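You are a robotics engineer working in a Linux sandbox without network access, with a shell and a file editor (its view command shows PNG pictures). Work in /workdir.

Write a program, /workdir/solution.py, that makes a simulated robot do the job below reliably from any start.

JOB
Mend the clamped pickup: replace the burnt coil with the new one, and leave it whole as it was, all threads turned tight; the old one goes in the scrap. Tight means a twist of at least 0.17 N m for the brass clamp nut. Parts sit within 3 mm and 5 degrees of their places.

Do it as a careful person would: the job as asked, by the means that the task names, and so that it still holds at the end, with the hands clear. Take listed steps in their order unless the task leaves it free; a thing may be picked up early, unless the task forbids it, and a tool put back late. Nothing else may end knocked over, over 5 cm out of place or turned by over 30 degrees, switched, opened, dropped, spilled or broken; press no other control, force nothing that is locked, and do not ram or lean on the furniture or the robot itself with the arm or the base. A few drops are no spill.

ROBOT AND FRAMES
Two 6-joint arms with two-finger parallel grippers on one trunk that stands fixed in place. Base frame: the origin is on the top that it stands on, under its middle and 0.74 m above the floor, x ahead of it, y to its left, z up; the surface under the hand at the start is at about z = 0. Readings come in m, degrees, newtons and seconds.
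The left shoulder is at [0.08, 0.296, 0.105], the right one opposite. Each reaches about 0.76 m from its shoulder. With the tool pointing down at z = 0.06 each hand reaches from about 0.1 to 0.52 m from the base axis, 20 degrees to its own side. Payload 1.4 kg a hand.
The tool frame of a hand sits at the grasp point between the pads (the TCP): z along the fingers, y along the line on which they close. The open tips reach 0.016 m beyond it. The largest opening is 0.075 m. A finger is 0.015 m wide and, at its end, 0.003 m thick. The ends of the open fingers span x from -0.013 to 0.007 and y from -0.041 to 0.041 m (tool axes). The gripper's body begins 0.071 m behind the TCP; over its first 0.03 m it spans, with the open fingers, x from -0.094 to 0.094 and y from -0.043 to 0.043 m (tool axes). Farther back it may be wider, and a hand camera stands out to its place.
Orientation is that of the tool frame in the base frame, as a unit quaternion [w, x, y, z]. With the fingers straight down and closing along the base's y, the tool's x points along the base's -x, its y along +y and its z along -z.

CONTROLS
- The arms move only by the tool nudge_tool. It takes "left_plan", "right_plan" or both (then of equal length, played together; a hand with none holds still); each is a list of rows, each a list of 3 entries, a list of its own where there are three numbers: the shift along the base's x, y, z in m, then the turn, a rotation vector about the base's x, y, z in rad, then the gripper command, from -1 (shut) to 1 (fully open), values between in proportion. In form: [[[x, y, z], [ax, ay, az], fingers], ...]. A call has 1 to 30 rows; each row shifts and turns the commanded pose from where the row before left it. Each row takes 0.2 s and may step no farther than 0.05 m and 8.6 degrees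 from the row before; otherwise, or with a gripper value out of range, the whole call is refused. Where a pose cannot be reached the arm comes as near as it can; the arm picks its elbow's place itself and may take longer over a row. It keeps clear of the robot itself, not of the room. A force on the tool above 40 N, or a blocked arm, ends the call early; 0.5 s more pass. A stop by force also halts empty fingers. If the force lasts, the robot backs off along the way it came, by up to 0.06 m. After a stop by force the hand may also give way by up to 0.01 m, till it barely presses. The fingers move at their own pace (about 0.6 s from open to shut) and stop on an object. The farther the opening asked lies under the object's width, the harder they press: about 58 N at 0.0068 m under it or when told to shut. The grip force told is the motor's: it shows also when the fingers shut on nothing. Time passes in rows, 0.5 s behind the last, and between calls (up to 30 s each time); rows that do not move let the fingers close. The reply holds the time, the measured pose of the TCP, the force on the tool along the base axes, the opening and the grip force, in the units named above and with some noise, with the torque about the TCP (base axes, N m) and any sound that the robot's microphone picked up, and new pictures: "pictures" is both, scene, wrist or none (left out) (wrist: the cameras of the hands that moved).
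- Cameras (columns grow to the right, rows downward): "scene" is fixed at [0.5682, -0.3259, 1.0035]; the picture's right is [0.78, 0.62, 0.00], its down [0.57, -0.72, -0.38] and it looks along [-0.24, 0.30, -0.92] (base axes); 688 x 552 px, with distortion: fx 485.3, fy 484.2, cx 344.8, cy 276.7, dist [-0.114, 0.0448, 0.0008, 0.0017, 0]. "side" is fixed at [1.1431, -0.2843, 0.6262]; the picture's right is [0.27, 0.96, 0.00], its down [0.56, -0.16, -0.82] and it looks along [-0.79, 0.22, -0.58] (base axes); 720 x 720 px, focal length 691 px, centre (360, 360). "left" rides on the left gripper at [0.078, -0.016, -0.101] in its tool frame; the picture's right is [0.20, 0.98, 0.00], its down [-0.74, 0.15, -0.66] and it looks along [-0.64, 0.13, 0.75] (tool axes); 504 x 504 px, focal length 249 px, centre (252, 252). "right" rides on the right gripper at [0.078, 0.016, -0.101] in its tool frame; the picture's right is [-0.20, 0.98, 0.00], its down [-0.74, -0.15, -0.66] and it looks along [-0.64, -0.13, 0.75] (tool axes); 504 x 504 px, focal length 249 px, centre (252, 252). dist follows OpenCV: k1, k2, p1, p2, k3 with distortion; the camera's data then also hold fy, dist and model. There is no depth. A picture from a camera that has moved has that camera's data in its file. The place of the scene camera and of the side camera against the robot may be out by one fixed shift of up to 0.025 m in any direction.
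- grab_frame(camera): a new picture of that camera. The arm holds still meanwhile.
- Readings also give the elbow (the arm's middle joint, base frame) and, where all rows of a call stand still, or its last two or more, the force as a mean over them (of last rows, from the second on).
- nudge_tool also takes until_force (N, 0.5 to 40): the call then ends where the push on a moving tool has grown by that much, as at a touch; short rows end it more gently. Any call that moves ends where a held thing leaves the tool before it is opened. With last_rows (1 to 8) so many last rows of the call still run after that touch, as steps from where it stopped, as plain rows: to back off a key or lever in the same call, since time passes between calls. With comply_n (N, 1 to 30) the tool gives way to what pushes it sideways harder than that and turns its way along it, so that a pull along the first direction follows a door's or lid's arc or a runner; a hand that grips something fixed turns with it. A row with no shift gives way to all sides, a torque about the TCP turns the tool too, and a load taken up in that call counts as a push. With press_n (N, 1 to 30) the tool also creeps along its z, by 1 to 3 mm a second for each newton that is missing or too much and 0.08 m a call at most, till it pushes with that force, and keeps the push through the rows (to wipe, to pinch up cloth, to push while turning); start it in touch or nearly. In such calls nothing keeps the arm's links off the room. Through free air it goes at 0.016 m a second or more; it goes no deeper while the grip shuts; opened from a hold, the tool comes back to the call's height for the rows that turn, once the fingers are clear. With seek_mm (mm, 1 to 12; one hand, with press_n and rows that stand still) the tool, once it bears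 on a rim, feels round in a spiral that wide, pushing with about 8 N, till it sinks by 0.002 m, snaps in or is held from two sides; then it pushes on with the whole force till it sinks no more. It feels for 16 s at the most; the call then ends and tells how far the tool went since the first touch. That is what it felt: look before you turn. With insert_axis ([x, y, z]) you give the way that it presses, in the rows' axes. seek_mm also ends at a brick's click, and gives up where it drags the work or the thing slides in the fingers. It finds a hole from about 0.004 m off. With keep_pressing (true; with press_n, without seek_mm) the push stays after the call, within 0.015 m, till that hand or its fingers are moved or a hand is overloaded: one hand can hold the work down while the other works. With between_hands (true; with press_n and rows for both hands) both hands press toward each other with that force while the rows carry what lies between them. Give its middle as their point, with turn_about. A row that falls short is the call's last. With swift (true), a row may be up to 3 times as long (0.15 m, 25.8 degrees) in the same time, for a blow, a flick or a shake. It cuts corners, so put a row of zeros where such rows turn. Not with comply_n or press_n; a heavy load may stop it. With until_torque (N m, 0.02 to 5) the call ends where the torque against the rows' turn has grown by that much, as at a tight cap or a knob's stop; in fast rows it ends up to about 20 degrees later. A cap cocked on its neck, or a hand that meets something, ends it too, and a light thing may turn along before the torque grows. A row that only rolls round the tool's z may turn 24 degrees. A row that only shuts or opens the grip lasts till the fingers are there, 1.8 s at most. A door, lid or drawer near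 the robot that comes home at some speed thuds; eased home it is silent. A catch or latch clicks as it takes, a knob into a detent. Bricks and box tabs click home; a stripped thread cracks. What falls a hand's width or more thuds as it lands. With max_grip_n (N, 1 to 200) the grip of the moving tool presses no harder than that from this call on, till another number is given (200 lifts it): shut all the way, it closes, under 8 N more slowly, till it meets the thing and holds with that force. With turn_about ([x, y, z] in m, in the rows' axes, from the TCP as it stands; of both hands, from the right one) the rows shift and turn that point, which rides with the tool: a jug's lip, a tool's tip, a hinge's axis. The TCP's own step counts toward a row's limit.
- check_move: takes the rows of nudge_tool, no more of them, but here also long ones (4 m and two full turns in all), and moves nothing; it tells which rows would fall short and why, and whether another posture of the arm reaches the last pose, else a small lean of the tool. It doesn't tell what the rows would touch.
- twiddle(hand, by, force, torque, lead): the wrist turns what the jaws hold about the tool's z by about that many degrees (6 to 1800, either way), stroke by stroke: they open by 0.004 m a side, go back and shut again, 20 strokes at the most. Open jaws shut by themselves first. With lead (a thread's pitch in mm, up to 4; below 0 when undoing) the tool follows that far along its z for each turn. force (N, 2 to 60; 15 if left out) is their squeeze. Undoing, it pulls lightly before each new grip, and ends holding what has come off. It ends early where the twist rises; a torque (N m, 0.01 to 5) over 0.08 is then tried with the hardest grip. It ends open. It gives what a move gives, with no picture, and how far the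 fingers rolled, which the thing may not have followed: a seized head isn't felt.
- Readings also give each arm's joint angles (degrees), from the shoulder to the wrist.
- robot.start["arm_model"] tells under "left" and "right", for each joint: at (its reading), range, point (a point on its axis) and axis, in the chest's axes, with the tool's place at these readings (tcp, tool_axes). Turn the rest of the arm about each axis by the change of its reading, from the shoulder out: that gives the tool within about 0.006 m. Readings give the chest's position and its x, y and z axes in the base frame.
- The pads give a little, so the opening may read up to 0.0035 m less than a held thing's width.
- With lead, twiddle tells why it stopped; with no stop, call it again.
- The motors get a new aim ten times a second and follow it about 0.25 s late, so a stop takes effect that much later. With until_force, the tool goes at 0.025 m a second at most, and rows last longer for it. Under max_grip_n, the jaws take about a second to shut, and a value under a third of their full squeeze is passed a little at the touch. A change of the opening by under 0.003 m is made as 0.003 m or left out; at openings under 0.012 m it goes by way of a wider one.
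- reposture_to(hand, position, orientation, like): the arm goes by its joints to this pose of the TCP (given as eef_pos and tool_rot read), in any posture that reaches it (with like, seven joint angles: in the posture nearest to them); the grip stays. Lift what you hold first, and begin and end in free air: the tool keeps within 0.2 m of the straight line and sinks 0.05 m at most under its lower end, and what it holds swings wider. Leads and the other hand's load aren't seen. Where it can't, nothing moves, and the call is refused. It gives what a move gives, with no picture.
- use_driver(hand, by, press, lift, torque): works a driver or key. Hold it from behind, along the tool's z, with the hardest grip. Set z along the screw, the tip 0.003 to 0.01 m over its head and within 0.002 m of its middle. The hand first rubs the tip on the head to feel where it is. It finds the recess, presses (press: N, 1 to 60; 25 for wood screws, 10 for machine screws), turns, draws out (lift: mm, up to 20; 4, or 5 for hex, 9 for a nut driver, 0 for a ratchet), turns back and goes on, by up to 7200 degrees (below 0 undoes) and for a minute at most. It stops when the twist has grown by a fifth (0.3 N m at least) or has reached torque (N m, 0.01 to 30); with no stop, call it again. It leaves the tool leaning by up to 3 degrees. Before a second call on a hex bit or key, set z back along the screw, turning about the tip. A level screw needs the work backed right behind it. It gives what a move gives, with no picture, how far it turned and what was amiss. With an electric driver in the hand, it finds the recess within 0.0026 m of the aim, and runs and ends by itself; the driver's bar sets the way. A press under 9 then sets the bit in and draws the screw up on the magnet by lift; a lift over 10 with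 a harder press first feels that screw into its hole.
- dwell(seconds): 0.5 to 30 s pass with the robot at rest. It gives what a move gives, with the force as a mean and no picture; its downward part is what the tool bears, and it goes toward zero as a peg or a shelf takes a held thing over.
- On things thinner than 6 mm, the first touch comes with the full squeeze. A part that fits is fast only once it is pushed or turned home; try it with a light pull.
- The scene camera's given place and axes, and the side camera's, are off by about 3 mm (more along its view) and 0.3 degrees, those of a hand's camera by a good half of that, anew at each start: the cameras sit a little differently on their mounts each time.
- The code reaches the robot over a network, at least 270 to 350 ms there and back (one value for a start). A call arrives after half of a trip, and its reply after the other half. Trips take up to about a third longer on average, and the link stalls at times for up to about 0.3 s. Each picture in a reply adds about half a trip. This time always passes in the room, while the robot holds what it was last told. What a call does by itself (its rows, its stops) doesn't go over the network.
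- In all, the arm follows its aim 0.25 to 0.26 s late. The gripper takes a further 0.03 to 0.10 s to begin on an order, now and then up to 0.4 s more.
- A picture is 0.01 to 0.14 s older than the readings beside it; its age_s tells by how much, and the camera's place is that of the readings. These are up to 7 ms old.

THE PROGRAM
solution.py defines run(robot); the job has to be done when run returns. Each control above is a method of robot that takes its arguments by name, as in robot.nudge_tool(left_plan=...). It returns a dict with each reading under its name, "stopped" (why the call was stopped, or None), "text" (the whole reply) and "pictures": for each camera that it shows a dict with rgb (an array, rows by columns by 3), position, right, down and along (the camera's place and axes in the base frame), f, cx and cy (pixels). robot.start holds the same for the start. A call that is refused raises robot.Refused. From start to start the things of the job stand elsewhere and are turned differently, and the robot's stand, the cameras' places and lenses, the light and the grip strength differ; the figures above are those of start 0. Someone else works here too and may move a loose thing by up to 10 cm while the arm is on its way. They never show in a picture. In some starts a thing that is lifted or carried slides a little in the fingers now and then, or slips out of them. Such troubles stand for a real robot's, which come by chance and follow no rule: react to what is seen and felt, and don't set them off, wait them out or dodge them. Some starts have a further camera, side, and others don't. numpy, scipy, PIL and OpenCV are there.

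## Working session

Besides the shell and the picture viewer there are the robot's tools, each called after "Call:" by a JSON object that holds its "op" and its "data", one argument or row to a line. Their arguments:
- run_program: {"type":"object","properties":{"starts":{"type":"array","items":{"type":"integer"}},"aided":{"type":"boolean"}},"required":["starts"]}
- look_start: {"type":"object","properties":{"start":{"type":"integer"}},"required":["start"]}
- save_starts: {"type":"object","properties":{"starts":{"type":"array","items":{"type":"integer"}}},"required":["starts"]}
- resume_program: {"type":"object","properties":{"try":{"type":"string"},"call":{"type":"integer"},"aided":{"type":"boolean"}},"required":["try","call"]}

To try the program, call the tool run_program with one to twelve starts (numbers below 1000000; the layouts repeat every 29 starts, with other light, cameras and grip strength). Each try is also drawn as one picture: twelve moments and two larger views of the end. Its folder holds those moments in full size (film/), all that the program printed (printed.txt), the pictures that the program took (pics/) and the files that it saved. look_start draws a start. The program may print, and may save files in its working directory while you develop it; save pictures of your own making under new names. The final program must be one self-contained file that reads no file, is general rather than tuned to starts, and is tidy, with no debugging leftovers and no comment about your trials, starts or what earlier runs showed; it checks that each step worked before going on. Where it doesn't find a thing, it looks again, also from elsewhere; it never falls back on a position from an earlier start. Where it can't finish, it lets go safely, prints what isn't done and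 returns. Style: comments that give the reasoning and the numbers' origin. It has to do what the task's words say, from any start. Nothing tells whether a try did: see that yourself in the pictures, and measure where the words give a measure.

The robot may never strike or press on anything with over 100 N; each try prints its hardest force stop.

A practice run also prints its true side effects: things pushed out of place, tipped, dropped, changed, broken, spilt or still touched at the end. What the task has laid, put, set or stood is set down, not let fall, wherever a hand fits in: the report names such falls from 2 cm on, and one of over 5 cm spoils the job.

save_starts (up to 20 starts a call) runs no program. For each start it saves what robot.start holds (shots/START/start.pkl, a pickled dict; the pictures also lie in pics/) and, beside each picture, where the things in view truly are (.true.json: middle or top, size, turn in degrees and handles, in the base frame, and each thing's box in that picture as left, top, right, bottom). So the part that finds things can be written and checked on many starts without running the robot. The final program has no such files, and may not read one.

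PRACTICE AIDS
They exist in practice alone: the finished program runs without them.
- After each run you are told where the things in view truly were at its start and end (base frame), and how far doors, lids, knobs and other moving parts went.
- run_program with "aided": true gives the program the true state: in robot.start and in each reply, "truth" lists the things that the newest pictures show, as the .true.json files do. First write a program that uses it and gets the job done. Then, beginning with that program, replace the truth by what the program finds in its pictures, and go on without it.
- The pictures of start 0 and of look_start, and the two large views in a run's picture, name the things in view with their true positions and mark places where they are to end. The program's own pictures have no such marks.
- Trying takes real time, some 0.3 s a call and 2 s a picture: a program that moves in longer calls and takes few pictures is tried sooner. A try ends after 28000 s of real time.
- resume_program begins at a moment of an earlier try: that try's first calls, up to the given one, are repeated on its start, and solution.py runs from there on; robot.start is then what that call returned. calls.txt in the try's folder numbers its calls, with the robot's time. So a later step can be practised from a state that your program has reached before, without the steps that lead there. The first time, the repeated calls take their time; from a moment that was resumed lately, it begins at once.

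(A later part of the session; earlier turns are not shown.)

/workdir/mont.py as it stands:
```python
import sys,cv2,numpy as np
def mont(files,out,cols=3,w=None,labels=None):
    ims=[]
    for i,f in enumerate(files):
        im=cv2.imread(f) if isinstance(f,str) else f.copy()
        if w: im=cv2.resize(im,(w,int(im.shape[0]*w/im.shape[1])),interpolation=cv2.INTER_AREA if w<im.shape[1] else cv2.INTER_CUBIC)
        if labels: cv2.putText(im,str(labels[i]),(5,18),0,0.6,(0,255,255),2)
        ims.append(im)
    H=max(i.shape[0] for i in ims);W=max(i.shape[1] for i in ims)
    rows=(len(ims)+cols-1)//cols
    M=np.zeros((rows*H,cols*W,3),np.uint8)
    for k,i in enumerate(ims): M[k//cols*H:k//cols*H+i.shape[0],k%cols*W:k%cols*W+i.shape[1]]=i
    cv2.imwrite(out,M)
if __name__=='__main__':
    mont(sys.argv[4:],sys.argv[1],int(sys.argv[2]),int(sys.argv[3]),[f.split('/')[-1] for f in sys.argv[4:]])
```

Call:
{"op": "resume_program", "data": {
  "try": "runs/012_start17",
  "call": 325,
  "aided": true
}}

```text
start 17: the program crashed; ended at 1905 s after 849 calls; force stops 0; side effects: none; picture: runs/014_start17/film.png
truly, at the start (base frame, m): potting jig middle [0.266, -0.18, 0.033], turned -23.0 degrees; magnet plate middle [0.266, -0.18, 0.028], turned -23.0 degrees; new coil middle [0.403, -0.053, 0.016], turned 124.0 degrees; cream pickup cover middle [0.266, -0.18, 0.034], turned -23.0 degrees; blue clamp bar middle [0.266, -0.18, 0.048], turned -23.0 degrees; brass clamp nut middle [0.209, -0.155, 0.059], turned -23.0 degrees; brass clamp nut middle [0.323, -0.204, 0.059], turned -23.0 degrees; scrap top [0.78, 0.054, 0.004], turned 0.0 degrees; pickup leaflet middle [0.398, 0.34, 0.133], turned -6.0 degrees; coil board middle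 [0.528, 0.004, 0.005], turned 1.0 degrees; scrap tray middle [0.78, 0.054, 0.013], turned 0.0 degrees
truly, at the end (base frame, m): potting jig middle [0.264, -0.177, 0.033], turned -32.0 degrees; magnet plate middle [0.263, -0.177, 0.028], turned -32.0 degrees; new coil middle [0.263, -0.178, 0.032], turned 148.0 degrees; cream pickup cover middle [0.261, -0.177, 0.034], turned -32.0 degrees; blue clamp bar middle [0.265, -0.177, 0.054], turned -32.0 degrees; brass clamp nut middle [0.217, -0.149, 0.074], turned -160.0 degrees; brass clamp nut middle [0.317, -0.21, 0.058], turned 98.0 degrees; burnt coil middle [0.285, -0.004, 0.007], turned -10.0 degrees; scrap top [0.78, 0.054, 0.004], turned 0.0 degrees; pickup leaflet middle [0.398, 0.34, 0.133], turned -6.0 degrees; coil board middle [0.528, 0.004, 0.005], turned 1.0 degrees; scrap tray middle [0.78, 0.054, 0.013], turned 0.0 degrees
Traceback (most recent call last):
  File "solution.py", line 10, in run
    job.screw_down(p);tell(job,'nut','jig');save(job,'down '+p.name)
    ~~~~~~~~~~~~~~^^^
  File "/workdir/src/f_job.py", line 491, in screw_down
    raise Mishap("the nut does not go down")
core.Mishap: the nut does not go down
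```

```bash
cd /workdir; grep -v "settle<line_up\|see jig" runs/014_start17/log.txt | cut -c1-170 | sed -n 22,150p
```

```text
      error [ 0.3  0.4 15.6 -0.1  0.3  0.5]
   [365] held new coil 0.97 at [ 259.  -173.7   40.8] yaw 155.1 tilt 0.6
      error [ 0.5  0.  15.9 -0.  -0.2  0.1]
[366] lower<put_on<run t=778.1 r p=[ 261.7 -173.2   51.3] F=[0.0, 1.1, 0.0] M=[-0.01, 0.05, 0.04] w=0.0293 j7=48.6
   [367] held new coil 0.93 at [ 258.4 -174.    33. ] yaw 155.1 tilt 0.7
      error [ 0.6  0.6  8.3 -0.5 -0.2  0.1]
[368] lower<put_on<run t=780.5 r p=[ 262.  -173.2   43.4] F=[0.6, 0.1, 6.1] M=[-0.05, 0.12, 0.0] w=0.0293 j7=48.6
   [369] held new coil 0.92 at [ 258.6 -174.    25.2] yaw 154.9 tilt 0.4
      error [ 0.5  0.5  0.8 -0.4 -0.3 -0. ]
[370] open<let_go<put_on t=783.0 r p=[ 261.8 -172.9   43.8] F=[-1.0, 0.2, 0.2] M=[-0.01, -0.01, 0.03] w=0.0524 j7=48.6
[371] let_go<put_on<run t=784.4 r p=[ 261.  -173.1   59.8] F=[0.4, 0.0, -1.6] M=[0.0, -0.04, 0.01] w=0.0524 j7=48.6
   [372] fitted new coil 0.95 at [ 258.5 -173.6   25.1] yaw 155.0 tilt 0.2 rel [ 0.6  0.3 25.6  0.3 -0.4  0.1]
      truth potting jig [0.265, -0.175, 0.033] -25.0 0
      truth new coil [0.264, -0.176, 0.032] 155.0 0
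      truth burnt coil [0.285, -0.004, 0.007] -10.0 0
      truth coil board [0.528, 0.004, 0.005] 1.0 0
=== state 372 on new coil
[374] travel<take<fetch t=787.8 r p=[316.6 -89.5  74. ] F=[-0.3, 1.1, 1.1] M=[-0.02, 0.0, -0.04] w=0.0603 j7=43.6
   [375] see cover 0.92 at [311.  -87.5   2.2] yaw 170.0 tilt 0.9
[376] settle<take<fetch t=790.0 r p=[313.8 -85.3  43.1] F=[-0.1, -0.8, 0.4] M=[-0.03, -0.01, -0.01] w=0.0603 j7=43.6
   [377] see cover 0.85 at [310.9 -87.1   1.6] yaw 170.1 tilt 0.9
[378] settle<take<fetch t=792.0 r p=[314.  -84.8  18.7] F=[-0.5, -0.1, 0.9] M=[-0.03, 0.0, 0.0] w=0.0603 j7=43.6
[379] shut<take<fetch t=794.5 r p=[313.4 -84.5  17.9] F=[0.9, 0.5, 2.2] M=[-0.01, -0.07, -0.01] w=0.0371 j7=43.6
[380] lift<take<fetch t=796.3 r p=[313.5 -83.7  32.3] F=[1.2, 0.8, -1.7] M=[0.0, -0.02, 0.03] w=0.0371 j7=43.6
   [381] held cover 0.86 at [311.7 -85.   15.8] yaw 169.9 tilt 0.7
[383] travel<put_on<run t=799.8 r p=[ 259.2 -171.7   94.3] F=[1.4, 0.3, 0.5] M=[-0.02, 0.04, 0.01] w=0.0371 j7=48.0
   [384] held cover 0.86 at [ 257.5 -173.    76.7] yaw 155.6 tilt 0.5
      error [ 2.3 -0.3 52.7 -0.3 -0.1  0.8]
   [389] held cover 0.90 at [ 257.8 -172.5   43.8] yaw 155.1 tilt 1.2
      error [ 2.  -0.8 19.1 -0.2 -2.1  0.4]
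   [394] held cover 0.87 at [ 260.5 -175.7   39.5] yaw 154.1 tilt 1.6
      error [-1.4  1.3 15.2 -0.3  0.6 -0.6]
   [399] held cover 0.86 at [ 259.6 -174.1   41. ] yaw 154.8 tilt 1.2
      error [-1.1  0.5 16.1  0.3 -0.6 -0.1]
   [401] held cover 0.88 at [ 258.6 -173.1   42.1] yaw 155.1 tilt 1.5
      error [ 0.3  0.4 17.2  0.   0.7 -0. ]
[402] lower<put_on<run t=821.0 r p=[ 260.4 -171.6   50.6] F=[-1.1, -0.6, 0.1] M=[0.02, 0.01, 0.01] w=0.0371 j7=49.5
   [403] held cover 0.86 at [ 258.9 -173.5   33. ] yaw 154.7 tilt 1.6
      error [ 0.3  0.2  8.5 -0.   0.9 -0.3]
[404] lower<put_on<run t=823.4 r p=[ 260.2 -171.2   43. ] F=[0.8, 0.0, 8.2] M=[0.14, 0.21, -0.03] w=0.0371 j7=49.5
   [405] held cover 0.91 at [ 258.5 -172.9   26.3] yaw 155.0 tilt 2.4
      error [ 0.8 -0.2  2.   0.2  2.  -0.2]
[406] open<let_go<put_on t=825.9 r p=[ 259.9 -170.9   43.5] F=[-0.3, -0.6, 0.6] M=[0.01, 0.02, -0.02] w=0.0601 j7=49.5
[407] let_go<put_on<run t=827.3 r p=[ 260.3 -171.2   59.4] F=[0.4, 1.0, -1.9] M=[-0.01, 0.01, 0.02] w=0.0601 j7=49.5
   [408] fitted cover 0.80 at [ 257.8 -172.5   26.4] yaw 154.6 tilt 0.5 rel [ 1.6 -0.3 26.9 -0.3 -0.3 -0.3]
      truth potting jig [0.265, -0.175, 0.033] -25.0 0
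      truth cream pickup cover [0.263, -0.175, 0.034] -25.0 0
=== state 408 on cover
[410] travel<take<fetch t=830.6 r p=[ 190.5 -239.9   69.3] F=[0.0, -0.4, 1.0] M=[0.02, 0.06, 0.02] w=0.0439 j7=40.8
   [411] see clamp bar 0.94 at [ 189.7 -242.4   -5. ] yaw 155.9 tilt 3.9
[412] settle<take<fetch t=832.8 r p=[ 194.1 -240.9   29.7] F=[0.2, 0.5, 1.3] M=[0.0, 0.01, -0.01] w=0.0439 j7=40.8
   [413] see clamp bar 0.89 at [ 189.4 -243.1   -4.7] yaw 156.1 tilt 5.1
[414] settle<take<fetch t=834.7 r p=[ 193.4 -241.2   17.3] F=[2.8, -4.0, 21.1] M=[0.52, -0.11, -0.07] w=0.0436 j7=41.3
[415] settle<take<fetch t=835.9 r p=[ 190.9 -241.9   15.1] F=[2.8, -4.0, 29.2] M=[0.65, -0.21, -0.1] w=0.0434 j7=41.5
[416] settle<take<fetch t=837.1 r p=[ 191. -242.   15.] F=[0.5, -4.4, 28.7] M=[0.62, -0.21, -0.06] w=0.0434 j7=41.2
[417] settle<take<fetch t=838.4 r p=[ 190.9 -241.6   15. ] F=[4.1, -6.5, 34.3] M=[0.81, -0.16, -0.09] w=0.0432 j7=41.8
[418] shut<take<fetch t=840.5 r p=[ 195.1 -233.1   13.8] F=[4.0, -2.4, 24.3] M=[0.45, 0.14, -0.05] w=0.0214 j7=42.3
[419] lift<take<fetch t=842.8 r p=[ 199.3 -232.    34.8] F=[-0.6, -0.7, -1.4] M=[0.01, 0.0, 0.04] w=0.0214 j7=43.4
   [420] held clamp bar 0.88 at [ 194.8 -232.8   14.9] yaw 155.3 tilt 2.6
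[422] travel<put_on<run t=846.2 r p=[ 262.3 -173.    98. ] F=[0.0, 0.5, -0.3] M=[-0.01, 0.01, 0.02] w=0.0214 j7=49.8
   [423] held clamp bar 0.98 at [ 257.5 -173.4   80.2] yaw 155.3 tilt 0.1
      error [ 1.2  0.1 37.8  0.6 -0.5  0.2]
   [427] held clamp bar 0.97 at [ 258.6 -173.6   69.5] yaw 155.1 tilt 0.9
      error [ 0.4 -0.2 26.7  0.1  0.1 -0.1]
[428] lower<put_on<run t=852.7 r p=[ 263.9 -173.7   79.8] F=[-0.5, -1.1, 0.3] M=[0.01, 0.01, 0.03] w=0.0214 j7=49.9
   [429] held clamp bar 0.96 at [ 259.3 -174.    61.8] yaw 155.0 tilt 1.0
      error [ 0.  -0.3 19.1 -0.   0.4 -0.1]
[430] lower<put_on<run t=855.7 r p=[ 263.5 -173.4   60.8] F=[-0.8, -0.6, 0.5] M=[0.01, 0.02, 0.01] w=0.0214 j7=50.0
   [431] held clamp bar 0.86 at [ 258.8 -173.6   43.5] yaw 155.2 tilt 1.8
      error [ 0.5  0.3  0.9 -0.6  1.   0.1]
[432] open<let_go<put_on t=857.8 r p=[ 264.1 -172.8   60.2] F=[0.3, 0.4, 0.7] M=[-0.02, 0.01, 0.0] w=0.0434 j7=50.0
[433] let_go<put_on<run t=859.1 r p=[ 263.1 -172.9   78.6] F=[0.2, 0.3, -1.8] M=[0.0, 0.01, 0.01] w=0.0434 j7=50.0
   [434] fitted clamp bar 0.94 at [ 258.6 -173.7   43.9] yaw 154.9 tilt 0.7 rel [ 0.5  0.1 44.3  0.3 -1.2 -0. ]
      truth potting jig [0.265, -0.175, 0.033] -25.0 0
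      truth blue clamp bar [0.263, -0.176, 0.048] -25.0 0
=== state 434 on clamp bar
[436] travel<take<fetch t=863.1 r p=[ 385.  -240.6   70.5] F=[-0.1, -0.1, 0.6] M=[-0.02, 0.03, 0.0] w=0.0464 j7=7.2
   [437] see clamp nut 0.90 at [ 380.  -238.7    0.3] yaw -28.6 tilt 0.5
[438] settle<take<fetch t=865.2 r p=[ 382.7 -240.6   36.7] F=[-0.3, -0.3, 0.9] M=[-0.04, 0.01, -0.03] w=0.0464 j7=7.2
   [439] see clamp nut 0.93 at [ 380.1 -239.     0.6] yaw -28.6 tilt 0.5
[440] settle<take<fetch t=867.2 r p=[ 384.5 -240.1   17.8] F=[-0.5, 0.3, 1.7] M=[-0.03, 0.01, -0.04] w=0.0464 j7=7.0
[441] shut<take<fetch t=869.4 r p=[ 384.3 -239.6   17.4] F=[0.9, 1.1, 2.5] M=[-0.08, -0.03, 0.0] w=0.0236 j7=6.7
[442] lift<take<fetch t=871.2 r p=[ 386.2 -239.5   32. ] F=[1.1, 0.4, -2.1] M=[-0.02, 0.0, 0.01] w=0.0236 j7=6.7
   [443] held clamp nut 0.81 at [ 381.8 -237.4   14.9] yaw -28.3 tilt 2.2
[445] travel<put_on<run t=874.5 r p=[ 318.2 -200.5   98.1] F=[2.5, 0.3, 0.3] M=[-0.02, 0.0, -0.03] w=0.0236 j7=0.2
   [446] held clamp nut 0.83 at [ 314.1 -199.1   80.1] yaw -10.2 tilt 0.4
      error [-1.9  2.2 22.2 -0.8  0.8 -0.4]
   [451] held clamp nut 0.86 at [ 315.4 -201.3   69.5] yaw -9.9 tilt 1.1
      error [-1.4  0.1 12.3 -0.3  0.2  0.1]
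   [456] held clamp nut 0.79 at [ 316.9 -201.7   67.9] yaw -10.1 tilt 1.4
      error [ 0.3 -0.8 10.5 -0.1  0.1 -0.3]
   [461] held clamp nut 0.87 at [ 316.5 -201.3   68.3] yaw -9.8 tilt 1.3
      error [-0.1  0.2 10.7 -0.1  0.4  0.1]
[462] lower<put_on<run t=893.5 r p=[ 320.3 -203.4   80.9] F=[-1.1, -0.9, 13.9] M=[0.07, -0.05, 0.04] w=0.0227 j7=-0.9
   [463] held clamp nut 0.92 at [ 315.7 -201.7   65.2] yaw -9.8 tilt 2.7
      error [-0.9 -0.3  9.2 -0.3  2.6 -0. ]
[464] put_on<run<<module> t=911.1 r p=[ 319.7 -201.7   81.6] F=[-2.0, -1.2, 5.3] M=[0.04, -0.04, 0.02] w=0.0227 j7=0.3 the right tool went since the first touch: [-0.0003
   [465] held clamp nut 0.91 at [ 315.  -200.1   66. ] yaw -10.7 tilt 2.8
      error [-1.5 -0.3  9.5 -0.8  2.6 -1.1]
   [470] held clamp nut 0.97 at [ 316.8 -200.3   67.2] yaw -9.7 tilt 1.1
      error [-0.1  1.1  9.9 -0.4  0.3  0.3]
   [475] held clamp nut 0.92 at [ 317.  -201.3   68.3] yaw -10.0 tilt 1.6
      error [ 0.   0.1 11.  -0.1 -0.3  0. ]
[476] lower<put_on<run t=924.4 r p=[ 319.7 -201.7   76.5] F=[-0.1, 0.4, 0.4] M=[0.01, 0.03, 0.03] w=0.0227 j7=-0.4
   [477] held clamp nut 0.95 at [ 315.5 -200.1   61. ] yaw -9.8 tilt 1.7
      error [-1.9  0.8  3.9  0.2 -0.1 -0.1]
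[478] lower<put_on<run t=926.4 r p=[ 319.4 -201.8   74.5] F=[2.5, 1.4, 12.8] M=[-0.11, 0.04, 0.0] w=0.0227 j7=-0.4
   [479] held clamp nut 0.93 at [ 315.3 -200.1   58.7] yaw -9.9 tilt 1.7
      error [-1.9  0.9  2.1 -0.2  1.5 -0. ]
[480] lower<put_on<run t=928.4 r p=[ 319.4 -202.2   73.7] F=[1.1, 1.4, 20.0] M=[-0.08, 0.05, -0.04] w=0.0227 j7=-0.4
   [481] held clamp nut 0.90 at [ 315.2 -200.6   58.1] yaw -9.9 tilt 2.0
      error [-1.7  0.8  2.2 -0.5  2.3  0.1]
[482] open<let_go<put_on t=931.2 r p=[ 319.7 -201.6   75. ] F=[-0.5, -0.5, 0.2] M=[0.02, -0.01, -0.02] w=0.0466 j7=-0.4
[483] let_go<put_on<run t=932.6 r p=[ 320.2 -201.6   87.1] F=[-0.2, 0.2, -1.3] M=[0.0, 0.0, 0.01] w=0.0466 j7=-0.4
   [484] fitted clamp nut 0.89 at [ 316.2 -199.6   58.7] yaw -9.8 tilt 1.6 rel [ -61.8   -0.6   59.8    0.    -0.  -165. ]
      truth potting jig [0.265, -0.175, 0.033] -25.0 0
      truth brass clamp nut [0.146, -0.112, 0.006] -128.0 0
      truth brass clamp nut [0.321, -0.202, 0.065] -139.0 0
=== state 484 on clamp nut
[486] travel<take<fetch t=936.4 r p=[ 143.3 -106.9   73.6] F=[-0.2, 2.2, 0.5] M=[-0.01, 0.01, -0.04] w=0.0466 j7=-7.4
   [487] see clamp nut 1.00 at [ 140.7 -111.3    3.3] yaw -14.9 tilt 0.9
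[488] settle<take<fetch t=938.6 r p=[ 143.7 -108.5   40.1] F=[-1.3, -0.4, 0.1] M=[-0.02, 0.0, -0.05] w=0.0466 j7=-8.1
   [489] see clamp nut 0.88 at [ 140.  -111.6    4. ] yaw -14.9 tilt 0.6
[490] settle<take<fetch t=940.5 r p=[ 144.2 -109.3   23. ] F=[0.4, -0.9, 0.9] M=[-0.04, -0.03, -0.01] w=0.0466 j7=-8.3
[491] shut<take<fetch t=942.7 r p=[ 144.8 -109.4   22.2] F=[-1.2, -1.0, 0.4] M=[0.02, 0.0, -0.01] w=0.0223 j7=-8.5
[492] lift<take<fetch t=944.5 r p=[ 145.  -110.3   38.9] F=[-0.1, 0.0, -2.0] M=[-0.01, 0.02, -0.04] w=0.0223 j7=-8.6
   [493] held clamp nut 0.93 at [ 140.7 -112.5   19.9] yaw -14.7 tilt 1.3
[495] travel<put_on<run t=948.2 r p=[ 206.7 -148.4   96.3] F=[1.9, 1.7, 0.5] M=[0.01, 0.02, 0.03] w=0.0223 j7=-4.4
   [496] held clamp nut 0.92 at [ 203.  -148.2   77. ] yaw -39.3 tilt 1.8
```

```bash
cd /workdir; grep -v "settle<line_up\|see jig" runs/014_start17/log.txt | cut -c1-170 | sed -n 151,185p; grep "rise\|sweep<screw" runs/014_start17/log.txt | grep -v "w=0.046" | cut -c1-175 | head -70
```

```text
      error [ 1.5 -0.7 22.2 -0.2  1.9  1. ]
   [501] held clamp nut 0.97 at [ 202.6 -147.1   65.9] yaw -40.6 tilt 2.3
      error [-0.1 -1.1 11.4 -0.7 -0.5 -0.1]
   [506] held clamp nut 0.95 at [ 203.2 -147.1   65.5] yaw -40.4 tilt 2.2
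      error [ 0.2 -0.8 10.9 -0.4 -0.3  0.3]
   [511] held clamp nut 0.93 at [ 203.2 -146.9   66. ] yaw -41.1 tilt 2.2
      error [ 0.2 -0.8 11.2 -0.3 -0.  -0.4]
   [516] held clamp nut 0.93 at [ 203.1 -146.8   65.7] yaw -40.6 tilt 2.1
      error [ 0.3 -0.8 11.2 -0.2  0.2 -0.2]
   [521] held clamp nut 0.97 at [ 203.3 -146.6   65.3] yaw -40.5 tilt 2.4
      error [ 0.2 -0.8 10.4 -0.1 -0.   0.1]
   [526] held clamp nut 0.95 at [ 202.9 -146.2   66.7] yaw -40.4 tilt 2.4
      error [ 0.2 -0.8 11.9 -0.1 -0.1  0. ]
[527] lower<put_on<run t=984.1 r p=[ 206.4 -146.8   79.8] F=[0.3, -0.9, 13.4] M=[-0.03, 0.11, 0.02] w=0.0225 j7=-2.1
   [528] held clamp nut 0.95 at [ 203.2 -147.    59.9] yaw -40.5 tilt 2.6
      error [ 0.5 -1.2  5.9  0.2  0.   0.1]
[529] put_on<run<<module> t=1001.8 r p=[ 206.4 -146.5   77.4] F=[1.3, -3.4, 11.1] M=[0.25, 0.21, 0.01] w=0.0225 j7=-1.9 the right tool went since the first touch: [0.0003
   [530] held clamp nut 0.93 at [ 203.5 -146.2   59.3] yaw -41.1 tilt 3.2
      error [ 0.4 -0.6  5.1  1.3  0.9 -0.7]
   [535] held clamp nut 0.98 at [ 204.1 -143.6   65.8] yaw -40.2 tilt 2.8
      error [ 0.8 -1.  10.7  0.4 -0.1  2.1]
   [540] held clamp nut 0.97 at [ 204.4 -142.7   65.9] yaw -42.8 tilt 2.2
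      error [-0.1 -0.6 11.  -0.  -0.2 -0.2]
[541] lower<put_on<run t=1015.1 r p=[ 207.4 -143.2   77.6] F=[1.3, 2.5, 7.3] M=[0.09, 0.1, -0.02] w=0.0227 j7=0.5
   [542] held clamp nut 0.95 at [ 204.6 -143.5   59.7] yaw -42.9 tilt 2.9
      error [ 0.5 -0.7  5.   0.5 -0.7 -0.4]
[543] put_on<run<<module> t=1032.7 r p=[ 206.5 -141.5   74.8] F=[-0.8, -3.2, 4.8] M=[0.13, 0.06, 0.08] w=0.0227 j7=1.3 the right tool went since the first touch: [0.0, 0.
   [544] held clamp nut 0.90 at [ 203.9 -142.    59.2] yaw -43.2 tilt 2.9
      error [ 0.8 -0.6  4.7  0.1 -1.2 -0.8]
[545] lower<put_on<run t=1034.7 r p=[ 206.5 -142.    72.6] F=[2.1, -1.6, 19.4] M=[0.25, 0.24, 0.0] w=0.0227 j7=1.2
   [546] held clamp nut 0.88 at [ 204.  -142.4   58.5] yaw -42.8 tilt 3.2
      error [ 0.8 -0.5  4.7  0.4 -1.5 -0.6]
[547] lower<put_on<run t=1036.7 r p=[ 205.1 -143.5   69.2] F=[2.3, 1.0, 25.7] M=[0.18, 0.22, -0.03] w=0.0227 j7=1.1
   [548] held clamp nut 0.95 at [ 202.6 -143.7   55.7] yaw -42.8 tilt 3.1
      error [ 0.6 -0.2  4.2  0.4 -1.8 -0.6]
      rise 6.112960102544599
[596] sweep<screw_down<run t=1101.3 r p=[ 319.6 -197.4   78.7] F=[3.3, 0.9, -0.2] M=[0.05, 0.05, 0.01] w=0.0239 j7=98.9
[601] sweep<screw_down<run t=1112.3 r p=[ 322.4 -202.4   81.9] F=[0.9, 1.4, 0.7] M=[0.02, -0.01, -0.02] w=0.047 j7=-102.8
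      rise 5.750650533035466
[607] sweep<screw_down<run t=1125.3 r p=[ 319.2 -198.1   78. ] F=[2.7, 0.5, 2.0] M=[-0.05, -0.03, 0.02] w=0.0239 j7=99.4
[612] sweep<screw_down<run t=1136.4 r p=[ 322.6 -200.    80.9] F=[2.2, 1.4, 0.8] M=[-0.01, 0.01, -0.01] w=0.047 j7=-102.0
      rise 5.707684458517319
[616] sweep<screw_down<run t=1147.6 r p=[ 319.3 -198.9   80.1] F=[-1.1, -0.1, -0.2] M=[-0.01, -0.02, 0.0] w=0.0225 j7=99.1
      rise 5.007419485496441
[625] sweep<screw_down<run t=1169.3 r p=[ 319.7 -197.3   78.7] F=[2.1, 0.6, -0.8] M=[0.01, 0.03, 0.03] w=0.0223 j7=99.0
      rise 4.117979711989787
[635] sweep<screw_down<run t=1192.5 r p=[ 319.5 -198.1   78.2] F=[3.3, 1.7, -0.2] M=[0.01, 0.17, 0.04] w=0.0225 j7=98.8
      rise 3.998869120409157
[644] sweep<screw_down<run t=1214.2 r p=[ 319.3 -198.3   78.3] F=[1.3, 0.6, 0.4] M=[0.04, -0.11, 0.07] w=0.0223 j7=98.9
      rise 3.2454037107272558
[653] sweep<screw_down<run t=1235.7 r p=[ 319.1 -198.3   77.3] F=[2.1, 0.7, 1.9] M=[-0.07, -0.09, 0.03] w=0.0223 j7=99.1
      rise 2.678496919479863
[663] sweep<screw_down<run t=1258.6 r p=[ 319.3 -198.    75.1] F=[1.4, 1.0, -0.3] M=[-0.06, -0.1, 0.06] w=0.0225 j7=99.4
      rise 1.7644469078665486
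[672] sweep<screw_down<run t=1279.8 r p=[ 319.5 -198.1   73.8] F=[1.6, 1.3, 1.1] M=[0.01, -0.17, -0.01] w=0.0221 j7=99.0
      rise 1.5440823939792057
[681] sweep<screw_down<run t=1301.9 r p=[ 319.2 -198.5   73.3] F=[1.6, 1.7, -0.4] M=[-0.06, -0.13, 0.02] w=0.0221 j7=98.8
      rise 1.3867881672435314
[691] sweep<screw_down<run t=1326.6 r p=[ 319.4 -199.    72.5] F=[1.0, 0.8, -0.1] M=[-0.13, 0.05, 0.08] w=0.0221 j7=98.5
      rise 1.6013325336831432
[700] sweep<screw_down<run t=1344.1 r p=[ 321.3 -201.8   75. ] F=[0.9, 1.7, 2.0] M=[-0.14, -0.08, 0.02] w=0.0223 j7=-64.6 stopped in row 7 (right hand): the torque grew by the
      rise 1.4834086090602938
[712] sweep<screw_down<run t=1358.3 r p=[ 322.4 -201.4   76.3] F=[0.6, 1.4, 1.2] M=[-0.07, -0.1, -0.01] w=0.0223 j7=-98.3 stopped in row 3 (right hand): the torque grew by the
      rise 1.613126638396939
[725] sweep<screw_down<run t=1373.9 r p=[ 321.7 -203.7   75.9] F=[0.2, 2.5, 2.2] M=[-0.13, -0.09, -0.06] w=0.0221 j7=-72.4 stopped in row 6 (right hand): the torque grew by th
      rise 1.5932711575334657
[737] sweep<screw_down<run t=1388.0 r p=[ 322.3 -201.7   75.8] F=[1.3, 2.0, 1.7] M=[-0.02, -0.04, -0.02] w=0.023 j7=-96.8 stopped in row 3 (right hand): the torque grew by the
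[745] sweep<screw_down<run t=1396.6 r p=[ 321.2 -202.3   75.2] F=[2.0, 1.4, 0.5] M=[0.06, 0.04, -0.01] w=0.0459 j7=-103.0
      rise 1.6261467990878742
[750] sweep<screw_down<run t=1403.7 r p=[ 321.1 -204.1   75.5] F=[2.2, 1.9, 2.8] M=[-0.09, -0.03, -0.11] w=0.0221 j7=-68.5 stopped in row 7 (right hand): the torque grew by th
      rise 1.5974155026663093
[762] sweep<screw_down<run t=1418.2 r p=[ 321.8 -202.    76.1] F=[2.0, 2.4, 1.5] M=[-0.02, -0.08, 0.07] w=0.0227 j7=-93.4 stopped in row 3 (right hand): the torque grew by the
      rise 1.7269509991985967
[774] sweep<screw_down<run t=1432.9 r p=[ 320.9 -202.4   74.9] F=[0.8, 1.2, 2.7] M=[-0.01, -0.17, -0.07] w=0.0221 j7=-69.8 stopped in row 6 (right hand): the torque grew by th
      rise 1.749193652462386
[786] sweep<screw_down<run t=1447.1 r p=[ 322.5 -202.9   75.1] F=[1.5, 0.6, 0.7] M=[0.06, -0.08, 0.03] w=0.0225 j7=-97.1 stopped in row 3 (right hand): the torque grew by the 
      rise 1.6630472411150663
[798] sweep<screw_down<run t=1460.7 r p=[ 322.  -202.9   75.2] F=[2.3, 1.9, 1.2] M=[-0.04, 0.01, -0.01] w=0.0223 j7=-94.1 stopped in row 3 (right hand): the torque grew by the
      rise 1.6510988450087125
[812] sweep<screw_down<run t=1476.8 r p=[ 322.5 -204.    75. ] F=[2.2, 1.4, 0.7] M=[-0.04, 0.0, 0.02] w=0.0223 j7=-94.7 stopped in row 3 (right hand): the torque grew by the a
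      rise 1.7135598115626052
[824] sweep<screw_down<run t=1490.6 r p=[ 321.6 -202.9   76.6] F=[3.1, 2.0, 1.5] M=[-0.08, 0.21, 0.03] w=0.0221 j7=-94.7 stopped in row 3 (right hand): the torque grew by the 
      rise 1.7354522014321332
[836] sweep<screw_down<run t=1504.3 r p=[ 322.1 -203.5   76.1] F=[2.6, 2.8, 2.3] M=[-0.1, 0.19, -0.01] w=0.0223 j7=-94.9 stopped in row 3 (right hand): the torque grew by the 
      rise 1.6869366736533693
[848] sweep<screw_down<run t=1518.0 r p=[ 322.  -204.2   74.9] F=[2.5, 2.5, 2.4] M=[0.01, 0.21, 0.01] w=0.0223 j7=-95.0 stopped in row 3 (right hand): the torque grew by the a
      rise 1.7386245886059568
[860] sweep<screw_down<run t=1531.8 r p=[ 321.6 -204.1   76.2] F=[2.4, 2.3, 2.9] M=[-0.09, 0.32, -0.02] w=0.0221 j7=-95.0 stopped in row 3 (right hand): the torque grew by the
      rise 1.7448027106481065
[874] sweep<screw_down<run t=1548.1 r p=[ 321.8 -204.7   76. ] F=[1.2, 2.9, 0.7] M=[-0.12, -0.08, -0.03] w=0.0223 j7=-94.5 stopped in row 3 (right hand): the torque grew by th
      rise 1.662968979390965
[886] sweep<screw_down<run t=1562.4 r p=[ 321.4 -204.3   76.4] F=[2.4, 1.2, 2.2] M=[0.04, 0.16, 0.03] w=0.0221 j7=-95.0 stopped in row 3 (right hand): the torque grew by the a
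      rise 1.685715008939305
[898] sweep<screw_down<run t=1576.1 r p=[ 321.9 -205.4   75.7] F=[-1.9, 0.8, 0.1] M=[-0.11, -0.08, 0.03] w=0.0223 j7=-94.0 stopped in row 3 (right hand): the torque grew by th
      rise 1.5083151676327096
[910] sweep<screw_down<run t=1589.9 r p=[ 321.6 -205.3   75.2] F=[1.9, 1.5, 0.9] M=[0.0, 0.01, -0.03] w=0.0223 j7=-94.6 stopped in row 3 (right hand): the torque grew by the a
      rise 1.6491798308313557
[922] sweep<screw_down<run t=1603.6 r p=[ 321.5 -205.2   75.5] F=[2.0, 1.7, 2.5] M=[-0.07, 0.09, 0.04] w=0.0223 j7=-94.0 stopped in row 3 (right hand): the torque grew by the 
      rise 1.7153474160657503
[935] sweep<screw_down<run t=1618.7 r p=[ 320.6 -203.9   75.2] F=[2.3, 2.7, 1.6] M=[-0.11, 0.06, -0.04] w=0.0223 j7=-94.4 stopped in row 3 (right hand): the torque grew by the
      rise 1.788780769826609
[948] sweep<screw_down<run t=1633.7 r p=[ 321.2 -205.9   75.5] F=[1.2, 1.6, 1.7] M=[-0.05, -0.05, 0.0] w=0.0223 j7=-93.8 stopped in row 4 (right hand): the torque grew by the 
      rise 1.3250834466764296
[960] sweep<screw_down<run t=1647.3 r p=[ 320.1 -204.4   75.1] F=[1.2, 2.6, 1.1] M=[-0.08, 0.08, -0.04] w=0.0221 j7=-94.2 stopped in row 3 (right hand): the torque grew by the
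      rise 1.362091834983932
```

```bash
cd /workdir; python3 - <<'E'
import cv2
from mont import mont
D='runs/014_start17/dbg/'
F=['0461_held_clampnut.jpg','0463_held_clampnut.jpg','0475_held_clampnut.jpg','0477_held_clampnut.jpg','0477_see_jig.jpg','0413_see_clampbar.jpg']
mont([cv2.imread(D+f)[360:640,390:690] for f in F[:4]]+[cv2.imread(D+f)[:760,100:900] for f in F[4:]],'v/a.png',3,640,F)
E
```

```text
(no output)
```

View /workdir/v/a.png

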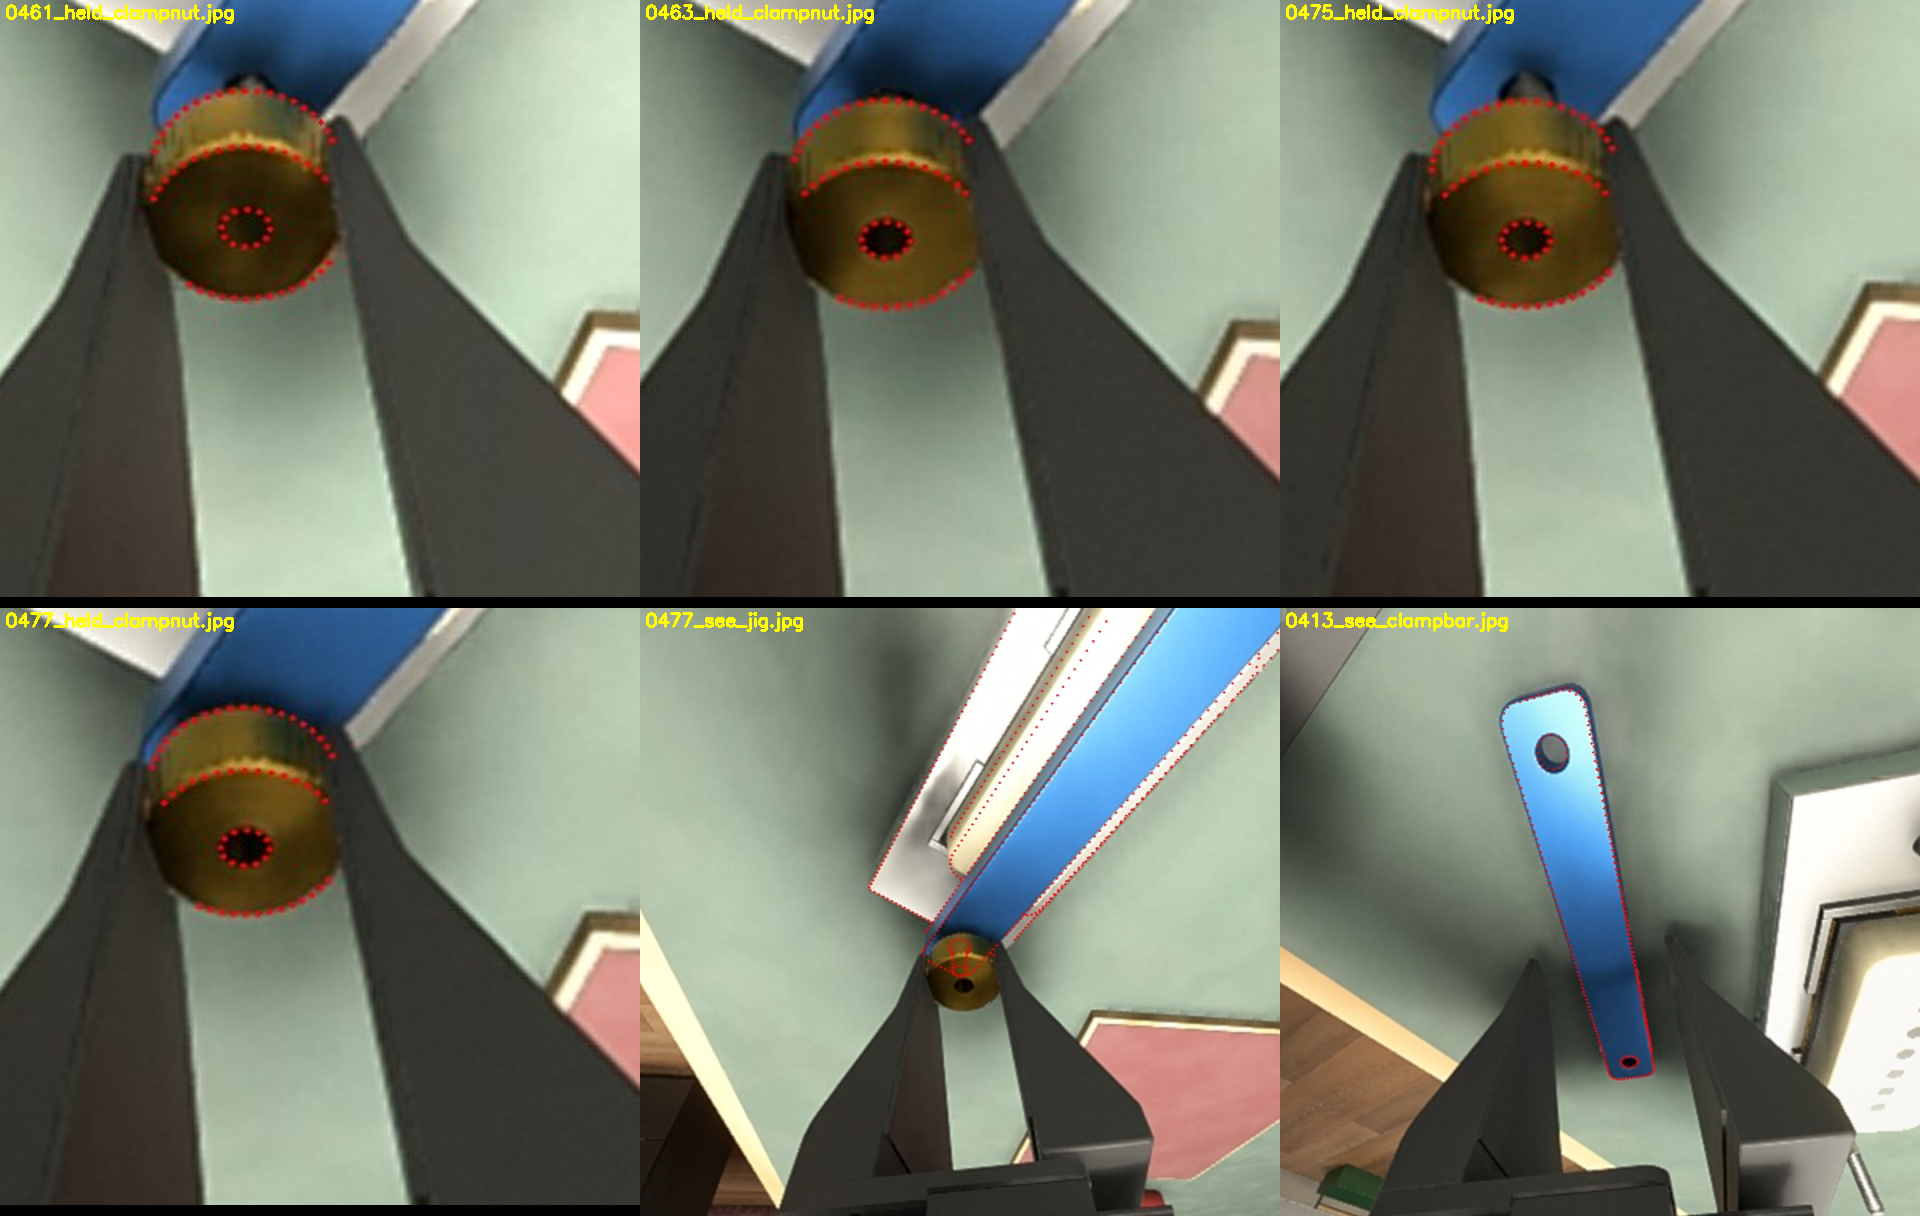

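```bash
cd /workdir; grep -v "settle<line_up" runs/014_start17/log.txt | awk '/\[526\] held/,/\[596\]/' | cut -c1-260 | head -70; grep "^\[464\]\|^\[529\]\|^\[543\]" runs/014_start17/log.txt | cut -c130-; grep -n "^464\|^ *464" runs/014_start17/calls.txt | head
```

```text
   [526] held clamp nut 0.95 at [ 202.9 -146.2   66.7] yaw -40.4 tilt 2.4
   [526] see jig 0.76 at [ 262.1 -171.    -2.2] yaw 154.6 tilt 2.5
      error [ 0.2 -0.8 11.9 -0.1 -0.1  0. ]
[527] lower<put_on<run t=984.1 r p=[ 206.4 -146.8   79.8] F=[0.3, -0.9, 13.4] M=[-0.03, 0.11, 0.02] w=0.0225 j7=-2.1
   [528] held clamp nut 0.95 at [ 203.2 -147.    59.9] yaw -40.5 tilt 2.6
   [528] see jig 0.77 at [ 262.1 -171.6   -3. ] yaw 154.4 tilt 2.4
      error [ 0.5 -1.2  5.9  0.2  0.   0.1]
[529] put_on<run<<module> t=1001.8 r p=[ 206.4 -146.5   77.4] F=[1.3, -3.4, 11.1] M=[0.25, 0.21, 0.01] w=0.0225 j7=-1.9 the right tool went since the first touch: [0.0003, 0.0002, -0.0026]
   [530] held clamp nut 0.93 at [ 203.5 -146.2   59.3] yaw -41.1 tilt 3.2
   [530] see jig 0.76 at [ 262.1 -171.5   -2.8] yaw 154.5 tilt 2.4
      error [ 0.4 -0.6  5.1  1.3  0.9 -0.7]
   [535] held clamp nut 0.98 at [ 204.1 -143.6   65.8] yaw -40.2 tilt 2.8
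   [535] see jig 0.77 at [ 262.  -169.9   -2. ] yaw 152.7 tilt 2.4
      error [ 0.8 -1.  10.7  0.4 -0.1  2.1]
   [540] held clamp nut 0.97 at [ 204.4 -142.7   65.9] yaw -42.8 tilt 2.2
   [540] see jig 0.75 at [ 262.3 -170.3   -2.4] yaw 152.4 tilt 2.1
      error [-0.1 -0.6 11.  -0.  -0.2 -0.2]
[541] lower<put_on<run t=1015.1 r p=[ 207.4 -143.2   77.6] F=[1.3, 2.5, 7.3] M=[0.09, 0.1, -0.02] w=0.0227 j7=0.5
   [542] held clamp nut 0.95 at [ 204.6 -143.5   59.7] yaw -42.9 tilt 2.9
   [542] see jig 0.76 at [ 262.  -170.7   -2.6] yaw 152.5 tilt 2.1
      error [ 0.5 -0.7  5.   0.5 -0.7 -0.4]
[543] put_on<run<<module> t=1032.7 r p=[ 206.5 -141.5   74.8] F=[-0.8, -3.2, 4.8] M=[0.13, 0.06, 0.08] w=0.0227 j7=1.3 the right tool went since the first touch: [0.0, 0.0001, -0.0025]
   [544] held clamp nut 0.90 at [ 203.9 -142.    59.2] yaw -43.2 tilt 2.9
   [544] see jig 0.77 at [ 260.9 -168.9   -2.8] yaw 152.7 tilt 2.0
      error [ 0.8 -0.6  4.7  0.1 -1.2 -0.8]
[545] lower<put_on<run t=1034.7 r p=[ 206.5 -142.    72.6] F=[2.1, -1.6, 19.4] M=[0.25, 0.24, 0.0] w=0.0227 j7=1.2
   [546] held clamp nut 0.88 at [ 204.  -142.4   58.5] yaw -42.8 tilt 3.2
   [546] see jig 0.77 at [ 260.9 -169.3   -3.6] yaw 152.8 tilt 1.9
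      error [ 0.8 -0.5  4.7  0.4 -1.5 -0.6]
[547] lower<put_on<run t=1036.7 r p=[ 205.1 -143.5   69.2] F=[2.3, 1.0, 25.7] M=[0.18, 0.22, -0.03] w=0.0227 j7=1.1
   [548] held clamp nut 0.95 at [ 202.6 -143.7   55.7] yaw -42.8 tilt 3.1
   [548] see jig 0.77 at [ 258.9 -171.5   -6.1] yaw 152.8 tilt 1.3
      error [ 0.6 -0.2  4.2  0.4 -1.8 -0.6]
   [553] held clamp nut 0.80 at [ 202.5 -141.7   63.6] yaw -41.6 tilt 1.2
   [553] see jig 0.74 at [ 260.4 -168.9   -2.5] yaw 152.8 tilt 2.0
      error [-0.  -0.8  8.8 -0.4  1.1  0.5]
   [558] held clamp nut 0.89 at [ 202.5 -141.3   66.4] yaw -42.0 tilt 1.5
   [558] see jig 0.77 at [ 260.8 -168.8   -2.5] yaw 152.9 tilt 2.0
      error [-0.6 -0.4 11.5 -0.3  0.5  0.1]
   [563] held clamp nut 0.91 at [ 203.1 -141.6   65.9] yaw -42.1 tilt 1.3
   [563] see jig 0.78 at [ 261.3 -168.8   -2.2] yaw 152.8 tilt 2.2
      error [-0.3 -0.6 10.8 -0.7  0.5  0.1]
   [568] held clamp nut 1.00 at [ 203.5 -142.    66.3] yaw -42.4 tilt 1.3
   [568] see jig 0.77 at [ 261.9 -169.4   -2.6] yaw 152.6 tilt 2.1
      error [-0.5 -0.9 11.5 -0.5  0.7 -0.1]
   [573] held clamp nut 0.98 at [ 204.1 -141.9   65.8] yaw -42.7 tilt 1.5
   [573] see jig 0.77 at [ 262.4 -169.2   -2.4] yaw 152.7 tilt 2.1
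      error [-0.3 -0.8 11.  -0.6  0.2 -0.4]
   [578] held clamp nut 0.96 at [ 204.  -142.1   65.9] yaw -42.3 tilt 1.9
   [578] see jig 0.75 at [ 262.3 -169.4   -2.4] yaw 152.7 tilt 2.3
      error [-0.  -0.8 11.4 -0.5 -0.   0.1]
[579] lower<put_on<run t=1071.8 r p=[ 207.  -142.    72.7] F=[-0.7, -1.3, 11.7] M=[0.19, 0.23, 0.03] w=0.0229 j7=1.2
   [580] held clamp nut 0.92 at [ 204.1 -142.5   59.8] yaw -42.2 tilt 2.7
   [580] see jig 0.76 at [ 262.  -169.3   -2.5] yaw 152.7 tilt 1.9
      error [ 0.1 -1.2  4.8 -0.  -1.1  0.1]
[581] lower<put_on<run t=1073.8 r p=[ 206.4 -142.9   69.9] F=[0.6, -0.2, 24.8] M=[0.18, 0.26, -0.03] w=0.0229 j7=1.2
   [582] held clamp nut 0.93 at [ 203.7 -143.4   57.1] yaw -42.2 tilt 2.7
   [582] see jig 0.81 at [ 260.9 -170.8   -5.2] yaw 152.7 tilt 1.4
      error [ 0.3 -1.   4.7  0.8 -1.1  0.2]
[583] lower<put_on<run t=1076.4 r p=[ 205.5 -143.7   65.5] F=[1.4, -0.3, 29.7] M=[0.29, 0.41, 0.01] w=0.023 j7=0.9
   [584] held clamp nut 0.92 at [ 202.8 -143.8   54.7] yaw -41.9 tilt 1.9
   [584] see jig 0.63 at [ 258.5 -172.1   -5.6] yaw 152.9 tilt 0.5
      error [-0.2  0.1  1.6  1.1 -1.   0.2]
[585] open<let_go<put_on t=1079.7 r p=[ 207.9 -142.8   70.7] F=[-0.5, -0.8, 1.7] M=[-0.03, -0.02, 0.01] w=0.0466 j7=0.8
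[586] let_go<put_on<run t=1081.1 r p=[ 213.1 -136.3   76.6] F=[-0.5, 0.1, -1.3] M=[-0.02, -0.02, -0.04] w=0.0466 j7=0.7
   [587] see jig 0.75 at [ 260.1 -169.8    0.3] yaw 153.0 tilt 0.9
   [587] fitted clamp nut 0.89 at [ 204.5 -142.4   60.1] yaw -42.0 tilt 0.9 rel [ 62.4   0.   59.3  -0.1  -0.1 165. ]
      truth potting jig [0.265, -0.173, 0.033] -27.0 0
      truth brass clamp nut [0.209, -0.144, 0.065] -155.0 0
      truth brass clamp nut [0.32, -0.201, 0.065] -141.0 0
tool went since the first touch: [-0.0003, 0.0001, 0.0]
 tool went since the first touch: [0.0003, 0.0002, -0.0026]
tool went since the first touch: [0.0, 0.0001, -0.0025]
464:464 911.1 s nudge_tool
```

```bash
cd /workdir; python3 - <<'E'
import cv2,glob
from mont import mont
D='runs/014_start17/dbg/'
F=['0526_see_jig.jpg','0528_see_jig.jpg','0542_see_jig.jpg','0548_see_jig.jpg']+[f.split('/')[-1] for f in sorted(glob.glob(D+'05[5-9]*_fitted*'))[:1]]+[sorted(glob.glob(D+'*_fitted*'))[-1].split('/')[-1]]
mont([cv2.imread(D+f)[:760,100:900] for f in F],'v/a.png',3,640,F)
E
```

```text
(no output)
```

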